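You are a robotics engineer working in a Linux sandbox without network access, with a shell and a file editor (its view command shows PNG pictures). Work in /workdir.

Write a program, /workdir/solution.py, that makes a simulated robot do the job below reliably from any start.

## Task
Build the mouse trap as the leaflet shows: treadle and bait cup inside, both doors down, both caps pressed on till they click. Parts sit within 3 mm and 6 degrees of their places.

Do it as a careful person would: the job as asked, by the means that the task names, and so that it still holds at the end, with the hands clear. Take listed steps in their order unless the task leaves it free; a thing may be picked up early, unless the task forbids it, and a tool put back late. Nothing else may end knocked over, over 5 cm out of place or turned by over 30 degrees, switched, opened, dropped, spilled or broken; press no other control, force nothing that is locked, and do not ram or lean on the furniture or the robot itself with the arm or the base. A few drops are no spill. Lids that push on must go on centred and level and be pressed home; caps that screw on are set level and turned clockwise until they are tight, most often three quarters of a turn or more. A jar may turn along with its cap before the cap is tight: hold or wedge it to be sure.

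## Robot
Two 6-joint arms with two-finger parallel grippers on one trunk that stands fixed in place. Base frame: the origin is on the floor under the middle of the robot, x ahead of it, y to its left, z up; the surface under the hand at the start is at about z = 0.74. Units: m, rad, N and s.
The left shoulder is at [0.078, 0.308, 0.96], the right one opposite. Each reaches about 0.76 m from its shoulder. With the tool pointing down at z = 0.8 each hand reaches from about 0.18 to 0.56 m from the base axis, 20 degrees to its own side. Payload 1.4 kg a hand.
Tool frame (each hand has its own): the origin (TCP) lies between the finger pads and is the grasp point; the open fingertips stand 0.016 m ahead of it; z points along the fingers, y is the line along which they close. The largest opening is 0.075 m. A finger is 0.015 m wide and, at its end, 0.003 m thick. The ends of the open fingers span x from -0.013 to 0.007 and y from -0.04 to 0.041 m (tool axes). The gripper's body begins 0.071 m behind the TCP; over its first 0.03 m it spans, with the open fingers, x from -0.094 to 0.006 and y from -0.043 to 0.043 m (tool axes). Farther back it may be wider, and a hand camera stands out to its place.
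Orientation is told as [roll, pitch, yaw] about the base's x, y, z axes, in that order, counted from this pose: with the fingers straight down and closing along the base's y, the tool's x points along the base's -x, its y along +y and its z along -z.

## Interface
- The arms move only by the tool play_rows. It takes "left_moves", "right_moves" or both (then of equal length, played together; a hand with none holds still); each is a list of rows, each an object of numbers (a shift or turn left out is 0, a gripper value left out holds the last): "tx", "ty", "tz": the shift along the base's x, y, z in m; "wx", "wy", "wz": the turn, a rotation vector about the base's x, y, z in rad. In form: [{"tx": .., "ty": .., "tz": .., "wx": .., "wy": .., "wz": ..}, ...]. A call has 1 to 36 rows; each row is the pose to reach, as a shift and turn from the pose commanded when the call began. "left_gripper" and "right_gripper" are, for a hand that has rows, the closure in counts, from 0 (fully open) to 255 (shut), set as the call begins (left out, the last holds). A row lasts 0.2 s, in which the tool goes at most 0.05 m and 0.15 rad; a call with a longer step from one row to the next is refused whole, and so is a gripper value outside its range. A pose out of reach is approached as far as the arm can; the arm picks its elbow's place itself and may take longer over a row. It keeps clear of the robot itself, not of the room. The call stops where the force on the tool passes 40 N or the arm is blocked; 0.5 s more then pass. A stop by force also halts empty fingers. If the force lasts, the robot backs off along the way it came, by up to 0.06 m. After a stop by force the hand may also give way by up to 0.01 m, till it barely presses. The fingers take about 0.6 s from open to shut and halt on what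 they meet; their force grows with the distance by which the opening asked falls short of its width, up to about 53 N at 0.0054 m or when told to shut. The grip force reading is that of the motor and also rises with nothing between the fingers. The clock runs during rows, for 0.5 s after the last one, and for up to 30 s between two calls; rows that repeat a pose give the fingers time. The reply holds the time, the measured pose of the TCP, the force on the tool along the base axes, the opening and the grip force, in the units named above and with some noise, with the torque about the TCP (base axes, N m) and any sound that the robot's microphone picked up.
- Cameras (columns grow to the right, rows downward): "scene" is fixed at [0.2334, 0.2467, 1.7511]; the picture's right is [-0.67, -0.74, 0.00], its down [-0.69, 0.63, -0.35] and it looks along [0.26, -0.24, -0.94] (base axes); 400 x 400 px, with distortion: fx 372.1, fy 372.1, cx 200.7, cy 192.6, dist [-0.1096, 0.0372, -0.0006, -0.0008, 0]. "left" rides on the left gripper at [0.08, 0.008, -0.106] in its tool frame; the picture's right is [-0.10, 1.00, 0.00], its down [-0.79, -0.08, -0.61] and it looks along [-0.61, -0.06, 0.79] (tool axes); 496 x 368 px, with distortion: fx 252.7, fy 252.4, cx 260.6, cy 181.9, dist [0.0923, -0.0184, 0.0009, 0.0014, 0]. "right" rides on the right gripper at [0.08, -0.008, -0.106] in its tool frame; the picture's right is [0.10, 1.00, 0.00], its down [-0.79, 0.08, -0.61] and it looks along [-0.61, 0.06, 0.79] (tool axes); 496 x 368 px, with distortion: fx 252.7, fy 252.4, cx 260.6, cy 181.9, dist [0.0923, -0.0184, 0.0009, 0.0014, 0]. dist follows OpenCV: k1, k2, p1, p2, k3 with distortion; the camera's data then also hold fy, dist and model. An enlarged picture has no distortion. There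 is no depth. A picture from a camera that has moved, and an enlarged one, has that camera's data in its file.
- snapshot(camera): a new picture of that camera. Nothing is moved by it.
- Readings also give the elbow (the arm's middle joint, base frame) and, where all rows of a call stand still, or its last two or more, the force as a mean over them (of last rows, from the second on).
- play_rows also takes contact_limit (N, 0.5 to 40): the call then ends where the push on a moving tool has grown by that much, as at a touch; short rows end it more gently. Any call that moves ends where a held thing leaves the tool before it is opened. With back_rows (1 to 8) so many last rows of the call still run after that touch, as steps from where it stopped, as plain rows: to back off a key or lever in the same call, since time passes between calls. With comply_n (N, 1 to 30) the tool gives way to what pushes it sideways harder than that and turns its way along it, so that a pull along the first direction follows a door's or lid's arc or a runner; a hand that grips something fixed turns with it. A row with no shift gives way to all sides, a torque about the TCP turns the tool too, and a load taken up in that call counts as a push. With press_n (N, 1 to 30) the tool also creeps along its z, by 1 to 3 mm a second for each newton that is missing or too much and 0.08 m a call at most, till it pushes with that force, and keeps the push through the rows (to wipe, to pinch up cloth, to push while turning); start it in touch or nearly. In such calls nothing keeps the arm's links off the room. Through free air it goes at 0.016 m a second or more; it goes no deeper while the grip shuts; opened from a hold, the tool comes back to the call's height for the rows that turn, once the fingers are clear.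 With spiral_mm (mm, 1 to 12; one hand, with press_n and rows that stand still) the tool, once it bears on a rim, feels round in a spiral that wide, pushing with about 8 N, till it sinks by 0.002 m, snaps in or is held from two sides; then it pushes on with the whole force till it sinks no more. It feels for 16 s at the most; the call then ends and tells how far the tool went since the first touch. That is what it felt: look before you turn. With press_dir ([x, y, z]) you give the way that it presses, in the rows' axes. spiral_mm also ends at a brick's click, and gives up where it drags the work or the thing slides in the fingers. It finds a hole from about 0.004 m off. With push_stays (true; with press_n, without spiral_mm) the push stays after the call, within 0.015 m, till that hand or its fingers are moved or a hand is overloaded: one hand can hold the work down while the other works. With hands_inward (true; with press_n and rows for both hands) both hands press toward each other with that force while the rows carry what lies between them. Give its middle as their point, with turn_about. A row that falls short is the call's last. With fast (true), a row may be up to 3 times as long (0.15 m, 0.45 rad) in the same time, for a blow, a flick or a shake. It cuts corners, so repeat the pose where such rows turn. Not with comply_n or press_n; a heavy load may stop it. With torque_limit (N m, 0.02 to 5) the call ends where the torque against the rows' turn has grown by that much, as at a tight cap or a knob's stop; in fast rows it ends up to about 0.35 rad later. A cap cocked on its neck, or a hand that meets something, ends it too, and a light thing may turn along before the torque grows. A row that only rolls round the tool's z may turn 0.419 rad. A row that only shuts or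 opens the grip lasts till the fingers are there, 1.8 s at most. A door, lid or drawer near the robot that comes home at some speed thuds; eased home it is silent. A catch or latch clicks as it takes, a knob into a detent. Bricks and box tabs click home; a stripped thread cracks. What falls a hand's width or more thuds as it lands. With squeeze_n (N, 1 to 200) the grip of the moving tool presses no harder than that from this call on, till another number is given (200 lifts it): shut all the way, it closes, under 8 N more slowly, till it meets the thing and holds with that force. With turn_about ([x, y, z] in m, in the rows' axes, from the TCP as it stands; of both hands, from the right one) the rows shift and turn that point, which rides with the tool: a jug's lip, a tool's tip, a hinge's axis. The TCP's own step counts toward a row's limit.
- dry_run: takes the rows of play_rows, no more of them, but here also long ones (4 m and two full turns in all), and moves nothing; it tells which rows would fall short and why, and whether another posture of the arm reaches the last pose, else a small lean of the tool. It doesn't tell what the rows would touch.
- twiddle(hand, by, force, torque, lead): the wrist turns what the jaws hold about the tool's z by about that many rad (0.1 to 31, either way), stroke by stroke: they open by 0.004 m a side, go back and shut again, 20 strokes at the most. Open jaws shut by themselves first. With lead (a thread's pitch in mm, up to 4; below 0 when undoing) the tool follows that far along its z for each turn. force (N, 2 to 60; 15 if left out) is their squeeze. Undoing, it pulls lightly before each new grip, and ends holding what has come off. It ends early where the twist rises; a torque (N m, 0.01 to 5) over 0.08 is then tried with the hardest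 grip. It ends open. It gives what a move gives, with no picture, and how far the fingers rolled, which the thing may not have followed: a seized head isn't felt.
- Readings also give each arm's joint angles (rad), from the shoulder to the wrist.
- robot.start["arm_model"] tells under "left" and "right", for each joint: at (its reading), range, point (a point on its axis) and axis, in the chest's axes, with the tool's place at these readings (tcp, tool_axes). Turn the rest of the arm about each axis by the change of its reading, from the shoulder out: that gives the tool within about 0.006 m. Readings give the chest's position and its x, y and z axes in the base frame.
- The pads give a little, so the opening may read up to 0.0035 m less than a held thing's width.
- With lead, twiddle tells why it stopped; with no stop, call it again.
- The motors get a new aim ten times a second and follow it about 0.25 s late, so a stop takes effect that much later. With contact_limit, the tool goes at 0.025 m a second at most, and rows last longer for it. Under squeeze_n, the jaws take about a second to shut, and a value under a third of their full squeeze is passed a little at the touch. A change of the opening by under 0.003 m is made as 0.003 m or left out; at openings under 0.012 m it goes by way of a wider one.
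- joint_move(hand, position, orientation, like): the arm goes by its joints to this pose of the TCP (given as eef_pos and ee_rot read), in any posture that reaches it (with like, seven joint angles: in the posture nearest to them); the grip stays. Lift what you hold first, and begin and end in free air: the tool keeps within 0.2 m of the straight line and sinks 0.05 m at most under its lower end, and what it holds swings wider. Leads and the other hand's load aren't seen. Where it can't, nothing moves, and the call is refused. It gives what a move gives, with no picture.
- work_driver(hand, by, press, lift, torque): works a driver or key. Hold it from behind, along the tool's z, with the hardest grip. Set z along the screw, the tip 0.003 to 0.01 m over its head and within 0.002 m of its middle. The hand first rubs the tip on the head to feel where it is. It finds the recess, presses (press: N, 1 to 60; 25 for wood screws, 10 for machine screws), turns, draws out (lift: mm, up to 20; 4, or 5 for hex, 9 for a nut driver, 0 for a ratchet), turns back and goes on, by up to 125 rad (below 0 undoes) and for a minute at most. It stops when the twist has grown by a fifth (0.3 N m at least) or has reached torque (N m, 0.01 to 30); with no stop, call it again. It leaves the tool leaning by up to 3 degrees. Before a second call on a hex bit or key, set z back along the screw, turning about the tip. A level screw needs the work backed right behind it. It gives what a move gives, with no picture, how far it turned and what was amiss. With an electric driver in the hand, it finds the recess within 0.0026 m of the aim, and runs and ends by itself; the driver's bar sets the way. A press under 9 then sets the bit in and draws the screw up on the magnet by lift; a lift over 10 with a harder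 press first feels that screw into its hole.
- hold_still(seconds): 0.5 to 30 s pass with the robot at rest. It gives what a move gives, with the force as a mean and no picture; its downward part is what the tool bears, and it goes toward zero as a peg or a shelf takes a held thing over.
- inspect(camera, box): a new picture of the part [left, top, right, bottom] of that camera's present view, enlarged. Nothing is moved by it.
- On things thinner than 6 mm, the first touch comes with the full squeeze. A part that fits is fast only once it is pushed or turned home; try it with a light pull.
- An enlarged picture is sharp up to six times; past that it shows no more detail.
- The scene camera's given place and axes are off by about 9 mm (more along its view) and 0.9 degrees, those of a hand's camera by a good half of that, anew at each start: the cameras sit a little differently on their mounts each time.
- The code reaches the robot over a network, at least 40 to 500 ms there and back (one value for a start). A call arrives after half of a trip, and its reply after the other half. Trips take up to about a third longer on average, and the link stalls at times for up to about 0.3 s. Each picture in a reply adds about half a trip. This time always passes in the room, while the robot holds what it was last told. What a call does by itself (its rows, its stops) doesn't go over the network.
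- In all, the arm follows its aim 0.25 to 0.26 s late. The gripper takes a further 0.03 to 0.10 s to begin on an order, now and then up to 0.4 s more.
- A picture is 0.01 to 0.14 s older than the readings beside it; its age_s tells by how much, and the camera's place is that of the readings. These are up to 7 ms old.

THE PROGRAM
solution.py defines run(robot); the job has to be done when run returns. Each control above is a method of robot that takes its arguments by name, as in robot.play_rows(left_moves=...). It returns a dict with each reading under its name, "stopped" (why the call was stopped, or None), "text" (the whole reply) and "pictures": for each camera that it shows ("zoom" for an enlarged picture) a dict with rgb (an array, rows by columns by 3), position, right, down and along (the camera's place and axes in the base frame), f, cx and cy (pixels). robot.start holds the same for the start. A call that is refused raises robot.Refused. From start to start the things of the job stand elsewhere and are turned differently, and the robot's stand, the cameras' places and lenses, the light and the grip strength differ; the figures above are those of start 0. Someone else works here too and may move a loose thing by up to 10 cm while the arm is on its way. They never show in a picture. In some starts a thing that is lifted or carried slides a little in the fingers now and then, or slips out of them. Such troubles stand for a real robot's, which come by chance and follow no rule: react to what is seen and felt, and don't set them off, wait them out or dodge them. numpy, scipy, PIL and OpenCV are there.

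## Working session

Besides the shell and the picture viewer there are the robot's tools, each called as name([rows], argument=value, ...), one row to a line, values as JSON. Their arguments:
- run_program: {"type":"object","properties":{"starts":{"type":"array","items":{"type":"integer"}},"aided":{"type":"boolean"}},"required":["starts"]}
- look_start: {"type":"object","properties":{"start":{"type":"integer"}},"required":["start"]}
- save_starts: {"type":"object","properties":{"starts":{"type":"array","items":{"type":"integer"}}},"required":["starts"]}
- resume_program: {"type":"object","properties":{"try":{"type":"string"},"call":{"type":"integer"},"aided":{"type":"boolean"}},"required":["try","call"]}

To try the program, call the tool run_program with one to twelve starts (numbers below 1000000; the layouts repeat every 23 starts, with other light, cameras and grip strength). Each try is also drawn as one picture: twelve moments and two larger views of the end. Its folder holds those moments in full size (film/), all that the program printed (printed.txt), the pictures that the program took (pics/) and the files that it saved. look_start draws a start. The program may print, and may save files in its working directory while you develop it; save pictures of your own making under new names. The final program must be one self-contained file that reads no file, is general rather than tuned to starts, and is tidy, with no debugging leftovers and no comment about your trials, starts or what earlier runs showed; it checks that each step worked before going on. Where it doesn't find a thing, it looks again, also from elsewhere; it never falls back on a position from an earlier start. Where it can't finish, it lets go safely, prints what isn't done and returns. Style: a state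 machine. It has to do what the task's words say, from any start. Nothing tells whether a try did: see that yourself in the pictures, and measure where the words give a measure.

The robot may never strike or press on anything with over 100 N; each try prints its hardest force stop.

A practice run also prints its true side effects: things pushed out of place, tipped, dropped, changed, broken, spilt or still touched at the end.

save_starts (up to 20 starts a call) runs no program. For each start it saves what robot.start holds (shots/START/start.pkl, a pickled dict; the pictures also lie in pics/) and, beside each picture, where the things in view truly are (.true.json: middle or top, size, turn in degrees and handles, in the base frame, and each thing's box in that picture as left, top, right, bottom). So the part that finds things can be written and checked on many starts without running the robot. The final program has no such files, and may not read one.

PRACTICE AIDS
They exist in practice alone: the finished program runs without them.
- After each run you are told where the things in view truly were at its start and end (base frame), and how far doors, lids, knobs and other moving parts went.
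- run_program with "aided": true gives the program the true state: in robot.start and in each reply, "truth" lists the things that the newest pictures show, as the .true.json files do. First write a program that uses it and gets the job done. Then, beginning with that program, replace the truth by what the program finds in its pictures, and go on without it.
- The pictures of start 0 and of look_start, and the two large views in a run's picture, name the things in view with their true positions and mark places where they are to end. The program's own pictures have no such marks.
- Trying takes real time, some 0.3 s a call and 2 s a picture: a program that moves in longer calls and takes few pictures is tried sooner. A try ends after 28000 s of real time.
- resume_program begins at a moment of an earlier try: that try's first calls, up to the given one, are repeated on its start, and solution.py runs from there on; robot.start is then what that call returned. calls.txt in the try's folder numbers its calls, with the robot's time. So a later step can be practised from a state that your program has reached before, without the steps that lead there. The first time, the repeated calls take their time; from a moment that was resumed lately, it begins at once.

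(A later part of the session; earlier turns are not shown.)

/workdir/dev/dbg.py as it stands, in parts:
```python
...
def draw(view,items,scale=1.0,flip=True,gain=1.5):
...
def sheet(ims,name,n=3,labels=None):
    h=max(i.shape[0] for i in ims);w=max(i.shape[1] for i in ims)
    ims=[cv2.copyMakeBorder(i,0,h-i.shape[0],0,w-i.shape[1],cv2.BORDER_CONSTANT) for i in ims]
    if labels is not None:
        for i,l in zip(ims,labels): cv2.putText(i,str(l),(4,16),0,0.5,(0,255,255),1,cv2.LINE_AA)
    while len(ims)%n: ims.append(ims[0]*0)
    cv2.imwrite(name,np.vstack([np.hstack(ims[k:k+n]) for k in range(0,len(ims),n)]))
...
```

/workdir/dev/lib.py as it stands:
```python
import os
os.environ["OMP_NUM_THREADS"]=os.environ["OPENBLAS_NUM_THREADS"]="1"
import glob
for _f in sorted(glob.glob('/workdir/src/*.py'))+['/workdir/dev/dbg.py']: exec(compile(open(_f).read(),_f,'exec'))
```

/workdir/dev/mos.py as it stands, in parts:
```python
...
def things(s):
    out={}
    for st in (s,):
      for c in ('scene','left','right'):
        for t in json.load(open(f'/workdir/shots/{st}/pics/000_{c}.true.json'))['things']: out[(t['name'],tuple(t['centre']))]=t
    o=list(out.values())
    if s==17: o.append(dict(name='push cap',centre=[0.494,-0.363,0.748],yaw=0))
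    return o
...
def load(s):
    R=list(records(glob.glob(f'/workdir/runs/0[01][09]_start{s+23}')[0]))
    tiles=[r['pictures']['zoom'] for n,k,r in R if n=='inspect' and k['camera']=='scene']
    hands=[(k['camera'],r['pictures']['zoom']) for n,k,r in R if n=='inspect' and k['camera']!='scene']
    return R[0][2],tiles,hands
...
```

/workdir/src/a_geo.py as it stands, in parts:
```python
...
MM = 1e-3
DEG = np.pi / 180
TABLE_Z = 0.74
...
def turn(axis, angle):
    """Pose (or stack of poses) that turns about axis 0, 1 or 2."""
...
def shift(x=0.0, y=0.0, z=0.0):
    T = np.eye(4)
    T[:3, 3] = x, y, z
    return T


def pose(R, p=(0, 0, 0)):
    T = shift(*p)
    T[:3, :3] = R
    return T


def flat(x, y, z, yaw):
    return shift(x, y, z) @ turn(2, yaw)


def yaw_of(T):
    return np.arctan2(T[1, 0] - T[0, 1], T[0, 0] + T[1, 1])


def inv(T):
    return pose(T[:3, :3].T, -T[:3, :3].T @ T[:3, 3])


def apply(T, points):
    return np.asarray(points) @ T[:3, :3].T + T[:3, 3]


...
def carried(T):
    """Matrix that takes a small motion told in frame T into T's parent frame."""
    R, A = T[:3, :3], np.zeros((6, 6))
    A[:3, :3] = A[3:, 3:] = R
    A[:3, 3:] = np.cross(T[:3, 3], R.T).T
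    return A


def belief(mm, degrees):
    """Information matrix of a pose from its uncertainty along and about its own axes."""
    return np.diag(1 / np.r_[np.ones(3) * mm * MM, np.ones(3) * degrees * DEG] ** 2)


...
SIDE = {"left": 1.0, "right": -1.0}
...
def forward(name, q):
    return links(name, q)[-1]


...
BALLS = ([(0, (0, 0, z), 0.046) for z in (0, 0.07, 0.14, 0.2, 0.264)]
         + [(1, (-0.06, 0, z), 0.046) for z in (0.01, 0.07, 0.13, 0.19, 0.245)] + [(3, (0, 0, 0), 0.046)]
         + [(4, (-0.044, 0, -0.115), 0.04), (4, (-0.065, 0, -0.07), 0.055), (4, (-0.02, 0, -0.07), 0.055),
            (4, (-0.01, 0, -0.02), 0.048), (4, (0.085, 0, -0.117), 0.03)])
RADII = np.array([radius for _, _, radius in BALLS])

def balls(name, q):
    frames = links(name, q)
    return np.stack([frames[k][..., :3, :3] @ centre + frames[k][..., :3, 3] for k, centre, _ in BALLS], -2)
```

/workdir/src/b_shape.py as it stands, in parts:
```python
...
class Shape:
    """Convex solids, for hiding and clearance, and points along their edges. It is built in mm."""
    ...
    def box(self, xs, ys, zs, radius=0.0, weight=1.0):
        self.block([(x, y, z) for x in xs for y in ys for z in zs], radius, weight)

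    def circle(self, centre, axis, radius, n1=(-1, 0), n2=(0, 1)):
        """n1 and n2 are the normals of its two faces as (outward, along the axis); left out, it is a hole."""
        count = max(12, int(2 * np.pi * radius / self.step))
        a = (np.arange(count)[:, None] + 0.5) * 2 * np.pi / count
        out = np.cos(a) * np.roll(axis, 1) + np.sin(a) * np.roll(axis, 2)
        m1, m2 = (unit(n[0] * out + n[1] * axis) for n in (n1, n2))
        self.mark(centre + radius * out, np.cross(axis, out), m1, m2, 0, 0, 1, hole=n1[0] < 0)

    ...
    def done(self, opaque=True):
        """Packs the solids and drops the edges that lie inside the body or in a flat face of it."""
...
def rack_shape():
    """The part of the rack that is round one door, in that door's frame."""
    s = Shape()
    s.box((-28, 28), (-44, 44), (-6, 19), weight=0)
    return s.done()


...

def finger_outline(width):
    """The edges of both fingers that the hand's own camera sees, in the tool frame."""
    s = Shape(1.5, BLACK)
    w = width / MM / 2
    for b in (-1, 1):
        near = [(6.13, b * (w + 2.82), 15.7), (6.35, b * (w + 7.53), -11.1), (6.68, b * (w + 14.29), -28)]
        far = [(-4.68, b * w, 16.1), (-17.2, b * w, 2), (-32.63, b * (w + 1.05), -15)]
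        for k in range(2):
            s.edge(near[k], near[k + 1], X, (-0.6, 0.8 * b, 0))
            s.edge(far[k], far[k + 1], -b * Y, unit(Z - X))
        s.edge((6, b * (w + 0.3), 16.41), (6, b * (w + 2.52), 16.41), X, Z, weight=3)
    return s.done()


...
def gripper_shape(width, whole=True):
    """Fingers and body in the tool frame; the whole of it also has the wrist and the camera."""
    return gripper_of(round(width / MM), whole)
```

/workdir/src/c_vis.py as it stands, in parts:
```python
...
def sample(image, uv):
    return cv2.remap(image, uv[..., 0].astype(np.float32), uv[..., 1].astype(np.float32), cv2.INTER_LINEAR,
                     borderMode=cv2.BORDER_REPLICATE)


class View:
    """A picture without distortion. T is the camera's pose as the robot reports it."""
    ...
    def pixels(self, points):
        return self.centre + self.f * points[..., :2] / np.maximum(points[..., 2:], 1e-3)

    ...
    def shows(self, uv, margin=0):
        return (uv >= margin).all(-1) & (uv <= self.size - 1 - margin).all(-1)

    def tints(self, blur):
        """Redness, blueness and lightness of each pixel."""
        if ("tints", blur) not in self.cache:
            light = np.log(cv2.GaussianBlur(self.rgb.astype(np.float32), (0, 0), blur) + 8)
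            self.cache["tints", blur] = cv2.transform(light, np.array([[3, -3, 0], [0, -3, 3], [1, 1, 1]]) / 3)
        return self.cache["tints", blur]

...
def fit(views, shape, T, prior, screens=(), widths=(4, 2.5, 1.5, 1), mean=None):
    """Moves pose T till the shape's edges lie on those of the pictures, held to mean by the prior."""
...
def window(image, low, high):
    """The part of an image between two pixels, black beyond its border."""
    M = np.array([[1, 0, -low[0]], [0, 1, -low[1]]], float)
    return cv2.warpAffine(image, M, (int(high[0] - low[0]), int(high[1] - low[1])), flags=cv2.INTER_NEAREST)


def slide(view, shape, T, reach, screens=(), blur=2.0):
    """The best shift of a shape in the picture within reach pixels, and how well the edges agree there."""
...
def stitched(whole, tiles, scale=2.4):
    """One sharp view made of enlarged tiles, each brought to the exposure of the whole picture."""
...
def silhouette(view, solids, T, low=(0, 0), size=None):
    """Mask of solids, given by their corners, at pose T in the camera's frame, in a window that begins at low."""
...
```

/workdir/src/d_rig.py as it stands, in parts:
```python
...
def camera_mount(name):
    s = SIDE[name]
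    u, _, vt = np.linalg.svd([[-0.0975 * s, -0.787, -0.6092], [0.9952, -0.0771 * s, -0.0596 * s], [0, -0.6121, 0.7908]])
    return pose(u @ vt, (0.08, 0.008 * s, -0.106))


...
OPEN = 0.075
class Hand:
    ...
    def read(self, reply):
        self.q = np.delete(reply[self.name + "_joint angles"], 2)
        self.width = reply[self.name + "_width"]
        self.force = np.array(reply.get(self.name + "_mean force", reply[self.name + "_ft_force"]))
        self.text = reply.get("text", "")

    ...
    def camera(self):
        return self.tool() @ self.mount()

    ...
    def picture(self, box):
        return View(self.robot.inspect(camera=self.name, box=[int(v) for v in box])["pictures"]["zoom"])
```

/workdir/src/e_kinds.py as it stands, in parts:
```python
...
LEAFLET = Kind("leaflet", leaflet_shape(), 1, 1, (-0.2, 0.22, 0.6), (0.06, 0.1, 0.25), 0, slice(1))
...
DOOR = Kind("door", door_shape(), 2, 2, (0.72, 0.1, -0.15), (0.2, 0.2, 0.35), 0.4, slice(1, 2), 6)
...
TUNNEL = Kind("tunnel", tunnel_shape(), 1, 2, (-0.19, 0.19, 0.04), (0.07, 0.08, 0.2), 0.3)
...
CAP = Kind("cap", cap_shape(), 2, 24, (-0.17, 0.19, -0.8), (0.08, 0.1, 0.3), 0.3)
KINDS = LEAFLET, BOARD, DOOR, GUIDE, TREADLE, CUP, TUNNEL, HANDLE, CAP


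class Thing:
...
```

View /workdir/dev/o.png

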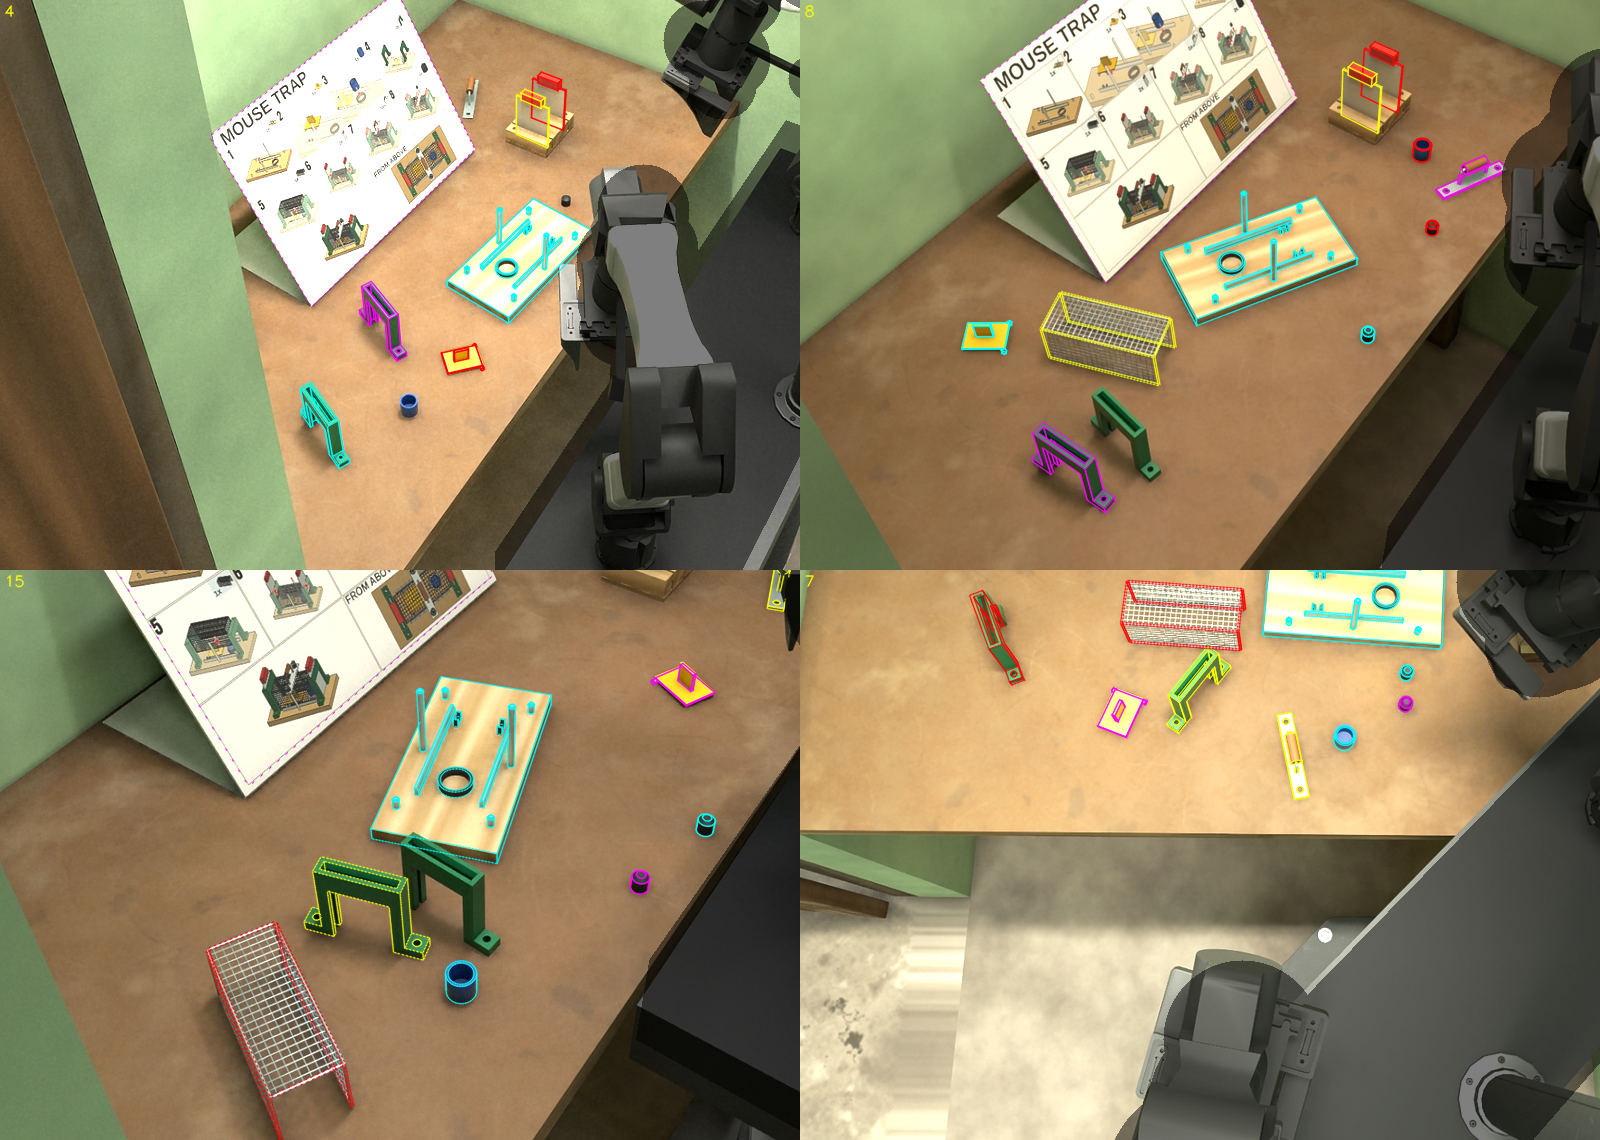

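```bash
cd /workdir; cat > src/f_find.py <<'E'


# ---------------------------------------------------------------- finding things

WOOD_SPREAD, WHITE = np.float32([0.06, 0.065, 0.28]), np.float32([-0.24, 0.27, 0.75])


def commonest_brown(colours):
    colours = colours[::len(colours) // 4000 + 1]
    trials = colours[::len(colours) // 80 + 1]
    alike = np.linalg.norm((trials[:, None] - colours) / WOOD_SPREAD, axis=2) < 1.2
    best = np.argmax(alike.sum(1) * np.clip(trials[:, 0] / 0.15, 0.05, 1))
    return np.median(colours[np.linalg.norm((colours - trials[best]) / WOOD_SPREAD, axis=1) < 2], axis=0)


class Table:
    """The rectangle round all of the table top that was seen. Its own x points away from the robot."""

    def __init__(self):
        self.cells = np.zeros((0, 2), np.float32)

    def take_in(self, view, camera):
        x, y = np.mgrid[0:1.2:0.005, -1:1:0.005]
        points = apply(inv(camera), np.dstack([x, y, np.full(x.shape, TABLE_Z)]))
        uv = view.pixels(points)
        colours, seen = sample(view.tints(1.0), uv), view.shows(uv) & (points[..., 2] > 0)
        wood = commonest_brown(colours[seen & (x > 0.25) & (np.hypot(x, y) < 0.8)])
        top = np.uint8(seen & (np.linalg.norm((colours - wood) / WOOD_SPREAD, axis=2) < 2.8))
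        top = cv2.morphologyEx(top, cv2.MORPH_OPEN, np.ones((7, 7)))
        _, labels, stats, _ = cv2.connectedComponentsWithStats(cv2.dilate(top, np.ones((9, 9))))
        self.include(np.dstack([x, y])[(labels == 1 + np.argmax(stats[1:, 4])) & (top > 0)])

    def include(self, cells):
        self.cells = cv2.convexHull(np.float32(np.vstack([self.cells, cells])))[:, 0]
        yaws = np.arange(-90, 90) * DEG
        spans = np.ptp(self.cells @ [np.cos(yaws), np.sin(yaws)], axis=0)
        self.T = turn(2, yaws[np.argmin(spans * np.roll(spans, 90) + 0.01 * spans)])
        self.low, self.high = (self.cells @ self.T[:2, :2]).min(0), (self.cells @ self.T[:2, :2]).max(0)

    def inside(self, points):
        """How far points lie within the front edge, and within the other three, where walls stand."""
        u, v = np.moveaxis(points[..., :2] @ self.T[:2, :2], -1, 0)
        return u - self.low[0], np.minimum(self.high[0] - u, np.minimum(v - self.low[1], self.high[1] - v))


def on_table(T, mm, degrees, slack=1.5):
    """Prior for a thing at world pose T that may be elsewhere on the table, but hardly above it or tilted."""
    upright = carried(pose(T[:3, :3]))
    return upright.T @ belief((mm, mm, slack), (0.4 * slack, 0.4 * slack, degrees)) @ upright


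class Sight:
    """A view of the table from a camera whose pose is known, to be searched for things."""

    def __init__(self, view, camera, table, known=()):
        self.view, self.camera, self.back, self.table = view, camera, inv(camera), table
        self.covered, self.screens, self.maps = view.blind.copy(), [], {}
        for thing in known:
            self.cover(thing.shape, thing.T)
        uv = np.dstack(np.meshgrid(*(np.arange(0, n, 4) for n in view.size)))
        ground = self.ground(uv, TABLE_Z)
        top = (np.minimum(*table.inside(ground)) > 0) & (self.covered[::4, ::4] == 0)
        self.wood = commonest_brown(view.tints(1.0)[::4, ::4][top]) if top.sum() > 50 else None
        self.scale = view.f / np.median(apply(self.back, ground[top])[:, 2]) if top.any() else view.f
        over = [np.minimum(*table.inside(self.ground(uv, TABLE_Z + z))) > -0.02 for z in (0, 0.09)]
        self.over = cv2.resize(np.uint8(over[0] | over[1]), view.size.tolist(), interpolation=cv2.INTER_NEAREST)

    def ground(self, uv, z):
        """Where the rays of these pixels come down to height z."""
        rays = self.view.rays(uv) @ self.camera[:3, :3].T
        return self.camera[:3, 3] + rays * (z - self.camera[2, 3]) / np.minimum(rays[..., 2:], -1e-3)

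    def cover(self, shape, T):
        self.covered |= cv2.dilate(silhouette(self.view, shape.corners, self.back @ T), np.ones((3, 3)))
        self.screens.append((shape, self.back @ T, 0.5 * MM))

    def evidence(self, kind, gloss):
        """For each pixel: near 1 for the kind's colour, near -1 for the table's, 0 where something covers it."""
        if (kind, gloss) not in self.maps:
            colours = self.view.tints(round(2.5 * MM * self.scale) + 1 if kind is TUNNEL else 1.0) - self.wood
            off, shine = (colours - kind.colour) / kind.spread, (WHITE - kind.colour) / kind.spread
            if gloss:
                off -= np.clip(cv2.transform(off, shine[None]) / (shine @ shine), 0, gloss)[..., None] * shine
            own, wood = (np.exp(-0.5 * cv2.transform(d * d, np.ones((1, 3)))) for d in (off, colours / WOOD_SPREAD))
            self.maps[kind, gloss] = (own - wood - 0.004) / (own + wood + 0.012) * (kind is LEAFLET or self.over)
        return self.maps[kind, gloss] * (1 - self.covered)

    def shade(self, kind, T, evidence, reach):
        """Slides the kind's coloured patch over the evidence; returns its best score and the pose there."""
        C = apply(self.back @ T, np.vstack(kind.patch))
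        uv = self.view.pixels(C)
        if C[:, 2].min() < 0.03 or np.ptp(uv, axis=0).max() > 2 * self.view.size[0]:
            return 0.0, T
        step = int(np.ptp(uv, axis=0).max() / 60) + 1
        low, size = uv.min(0).astype(int) - 3 * step, (np.ptp(uv, axis=0).astype(int) // step + 7) * step
        reach = (int(reach) // step + 1) * step
        mask, around = (cv2.resize(np.float32(image), None, fx=1 / step, fy=1 / step, interpolation=cv2.INTER_AREA)
                        for image in (silhouette(self.view, kind.patch, self.back @ T, low, size),
                                      window(evidence, low - reach, low + size + reach)))
        rim = cv2.dilate(mask, np.ones((7, 7))) - cv2.dilate(mask, np.ones((3, 3)))
        score = (cv2.matchTemplate(around, mask / (mask.sum() + 1), cv2.TM_CCORR)
                 - cv2.matchTemplate(np.maximum(around, 0), 0.7 * rim / (rim.sum() + 1), cv2.TM_CCORR))
        _, best, _, at = cv2.minMaxLoc(score)
        return best, self.moved(T, apply(self.camera, C.mean(0)), step * np.array(at) - reach)

    def moved(self, T, point, offset):
        """Pose T slid over the table so that a point of it moves by offset in the picture."""
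        return shift(*(self.ground(self.view.pixels(apply(self.back, point)) + offset, point[2]) - point)) @ T

    def spots(self, kind, evidence):
        """Patches of the kind's colour over the table, likeliest first: where they lie and their size in pixels."""
        corners, found = np.vstack(kind.patch), []
        _, _, stats, centres = cv2.connectedComponentsWithStats(cv2.dilate(np.uint8(evidence > 0.4), np.ones((3, 3))))
        for (x, y, w, h, area), centre in zip(stats[1:], centres[1:]):
            if area < 25:
                continue
            place = self.ground(centre, kind.rest + corners[:, 2].mean())
            full = np.sort(np.ptp(corners, axis=0))[1:].prod() * (self.view.f / apply(self.back, place)[2]) ** 2
            if min(self.table.inside(place)) > -0.04 and area > 0.08 * full:
                mass = np.maximum(evidence[y:y + h, x:x + w], 0).sum()
                found.append((min(mass / full, 1) / max(area / full / 3, 1), place, max(w, h)))
        return [spot[1:] for spot in sorted(found, key=lambda spot: -spot[0])[:6]]

    def judge(self, kind, T, evidence):
        """Lays the kind's edges on the picture near pose T; returns how well edges and colour agree, and the pose."""
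        view, shape = self.view, kind.shape
        offset, _ = slide(view, shape, self.back @ T, (3 * MM + 0.04 * shape.size) * self.scale + 2, self.screens, 1.5)
        T = self.moved(T, apply(T, shape.points.mean(0)), offset)
        match = fit([view], shape, self.back @ T, on_table(T, 5, 1 if kind.round else 6), self.screens, (4, 2.5, 1.5))
        T = self.camera @ match.T
        colour = self.shade(kind, T, evidence, 0)[0]
        return (match.quality * min(1, match.count / 12) + 0.5 * colour) * (colour > 0.1), T

    def guesses(self, kind, place, extent, evidence):
        """The poses in which the kind's patch covers a spot best."""
        yaws = [0] if kind.round else np.arange(0, 360 / kind.folds, 10) * DEG
        if kind is LEAFLET:
            yaws = yaw_of(self.table.T) + np.arange(-130, -40, 10) * DEG
        reach, middle = max(extent / 2, 0.3 * kind.shape.size * self.scale), np.vstack(kind.patch).mean(0)
        tried = [self.shade(kind, flat(*place[:2], kind.rest, yaw) @ shift(*-middle[:2]), evidence, reach)
                 for yaw in yaws]
        scores = np.array([score for score, _ in tried])
        peaks = (scores >= np.maximum(np.roll(scores, 1), np.roll(scores, -1))) & (scores > max(0.08, scores.max() / 2))
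        return [self.shade(kind, tried[k][1], evidence, reach / 3)[1] for k in np.argsort(-scores) if peaks[k]][:4]

    def search(self, kind):
        """The pose of the likeliest thing of this kind that is not yet covered, or None."""
        best = 0.76, None
        for gloss in sorted({0, kind.gloss}) if self.wood is not None else ():
            evidence = self.evidence(kind, gloss)
            for place, extent in self.spots(kind, evidence):
                judged = [self.judge(kind, T, evidence) for T in self.guesses(kind, place, extent, evidence)]
                self.best = best = max([best] + judged, key=lambda one: one[0])
                if best[0] > 1.0:
                    return best[1]
        return best[1]


def blind_arm(view, camera, name, q):
    """Marks where an arm stands in another camera's view."""
    gripper = silhouette(view, gripper_shape(OPEN).corners, inv(camera) @ forward(name, q))
    view.blind |= cv2.dilate(gripper, np.ones((15, 15)))
    for centre, radius in zip(apply(inv(camera), balls(name, q)), RADII[:ARM_BALLS]):
        if centre[2] > radius:
            size = radius * view.f * np.linalg.norm(centre) / centre[2] ** 2
            cv2.circle(view.blind, np.rint(view.pixels(centre)).astype(int).tolist(), int(size), 1, -1)
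E
python - <<'E'
s=open('/workdir/src/b_shape.py').read()
s=s.replace('''def finger_outline''','''def frame_shape():
    """The robot's cross bar and mast, in the base frame."""
    s = Shape()
    s.box((-70, 160), (-420, 420), (810, 900), weight=0)
    s.box((-50, 10), (-30, 30), (900, 1500), weight=0)
    return s.done()


def finger_outline''')
open('/workdir/src/b_shape.py','w').write(s)
s=open('/workdir/src/e_kinds.py').read()
s=s.replace("HANDLE, CAP\n","HANDLE, CAP\nFRAME, RACK = frame_shape(), rack_shape()\n")
open('/workdir/src/e_kinds.py','w').write(s)
s=open('/workdir/src/a_geo.py').read()
s=s.replace("RADII = np.array([radius for _, _, radius in BALLS])","RADII, ARM_BALLS = np.array([radius for _, _, radius in BALLS]), 11")
open('/workdir/src/a_geo.py','w').write(s)
E
cat > dev/t6.py <<'E'
exec(open('/workdir/dev/lib.py').read())
ims=[];S=[int(a) for a in sys.argv[2:]] or range(23);mode=sys.argv[1]
def err(k,T,things):
    c=[(np.hypot(*(T[:2,3]-t['centre'][:2])),t) for t in things if t['name'].split()[-1]==k.name]
    if not c: return 0,0
    d,t=min(c,key=lambda x:x[0]);p=360/k.folds
    return d*1e3,0 if k.round else (yaw_of(T)/DEG-t['yaw']+p/2)%p-p/2
for s in S:
  d=pickle.load(open(f'/workdir/dev/sv/{s}.pkl','rb'))
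  tb=Table();w=View(d['whole']);tb.take_in(w,w.T)
  if mode=='scene':
    v=stitched(d['whole'],d['tiles']);cam=v.T
    for n in SIDE: blind_arm(v,cam,n,d['q'][n])
    v.blind|=silhouette(v,FRAME.corners[:1],inv(cam));VV=[(v,cam,[])]
  else:
    VV=[];L=Sight(w,w.T,tb).search(LEAFLET)
    for n,q,p in d['hands'][::2]:
        v=View(p);v.blind|=cv2.dilate(silhouette(v,gripper_shape(OPEN,False).corners,inv(camera_mount(n))),np.ones((15,15)));VV.append((v,v.T,[Thing(LEAFLET,L)]))
  for v,cam,known in VV:
    t1=time.time();si=Sight(v,cam,tb,known);items=[];doors=[];out=''
    for k in KINDS[len(known):]:
        for j in range(k.count):
            T=si.search(k)
            if T is None: out+=' -%s'%k.name;break
            e=err(k,T,d['things']);bad=e[0]>70 or abs(e[1])>10
            if bad or si.best[0]<0.9 or mode!='scene': out+=' %s %.2f'%(k.name[:3],si.best[0])+(' BAD(%.0f,%.0f)'%e if bad else '')
            si.cover(k.shape,T);items.append((k.shape,inv(cam)@T))
            if k is DOOR: doors.append(T)
        for T in (doors if k is DOOR else []): si.cover(RACK,T)
    print(s,'%.1fs'%(time.time()-t1),out,flush=True)
    im=draw(v,items,flip=mode!='scene',gain=1.2);im[(v.blind if mode=='scene' else v.blind[::-1,::-1])>0]//=2;ims.append(im if mode!='scene' else im[330:900,50:850] if len(S)<5 else cv2.resize(im,None,fx=0.5,fy=0.5,interpolation=cv2.INTER_AREA))
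sheet(ims,'/workdir/dev/o.png',4 if mode!='scene' else 2 if len(S)<5 else 3)
E
python dev/t6.py scene > /tmp/1.txt & python dev/t6.py hand 0 4 7 8 10 18 >/tmp/2.txt; cp dev/o.png dev/o2.png; wait; cat /tmp/1.txt /tmp/2.txt
```

```text
0 4.5s  tre 1.05 BAD(22,179)
1 3.5s 
2 1.6s 
3 2.2s 
4 3.4s  doo 0.80 -tunnel cap 0.95 BAD(206,0) cap 0.86
5 3.8s  cap 0.89 cap 0.86
6 2.2s 
7 4.0s  -door
8 4.4s  gui 0.90 cap 0.90
9 3.2s 
10 2.7s  -door
11 3.5s 
12 3.5s 
13 3.5s 
14 3.1s  tre 1.17 BAD(17,-180)
15 3.2s  -handle
16 1.6s 
17 4.2s  tre 1.14 BAD(9,-179)
18 2.8s  -door
19 3.0s 
20 1.7s 
21 3.7s 
22 4.0s 
0 4.1s  -board -door gui 0.86 -guide tre 1.03 cup 0.90 tun 0.79 han 0.89 BAD(318,-64) -cap
0 2.6s  -board -door gui 1.04 -guide tre 0.90 cup 1.17 -tunnel han 1.02 cap 0.96 cap 0.83
4 0.9s  boa 0.82 -door gui 1.02 gui 1.02 tre 1.02 cup 1.04 -tunnel -handle cap 0.97 cap 0.95
4 2.3s  boa 1.00 doo 1.01 -door gui 0.98 -guide tre 1.03 cup 1.18 -tunnel han 0.86 cap 0.96 -cap
7 1.7s  -board -door gui 1.07 -guide tre 0.99 cup 1.18 -tunnel han 1.17 cap 0.93 cap 0.91
7 3.4s  -board -door gui 0.84 -guide tre 1.01 cup 0.97 -tunnel han 0.98 -cap
8 2.1s  boa 0.88 -door -guide tre 0.80 cup 1.06 tun 0.95 han 1.04 cap 1.25 cap 0.85
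8 1.7s  boa 0.79 -door -guide -treadle cup 1.05 -tunnel han 1.17 cap 1.01 cap 0.85
10 1.4s  boa 0.92 -door gui 1.04 gui 1.02 tre 1.04 cup 1.05 -tunnel han 1.02 cap 0.93 -cap
10 2.0s  boa 0.84 -door gui 1.03 -guide tre 1.16 cup 1.11 tun 0.98 han 1.21 -cap
18 2.6s  -board -door gui 1.02 gui 0.97 tre 1.06 cup 1.02 -tunnel han 1.00 cap 0.84 cap 0.77
18 3.9s  boa 0.81 -door gui 0.76 BAD(27,-15) -guide tre 0.94 cup 0.89 BAD(518,0) tun 0.97 -handle cap 0.96 cap 0.93
```

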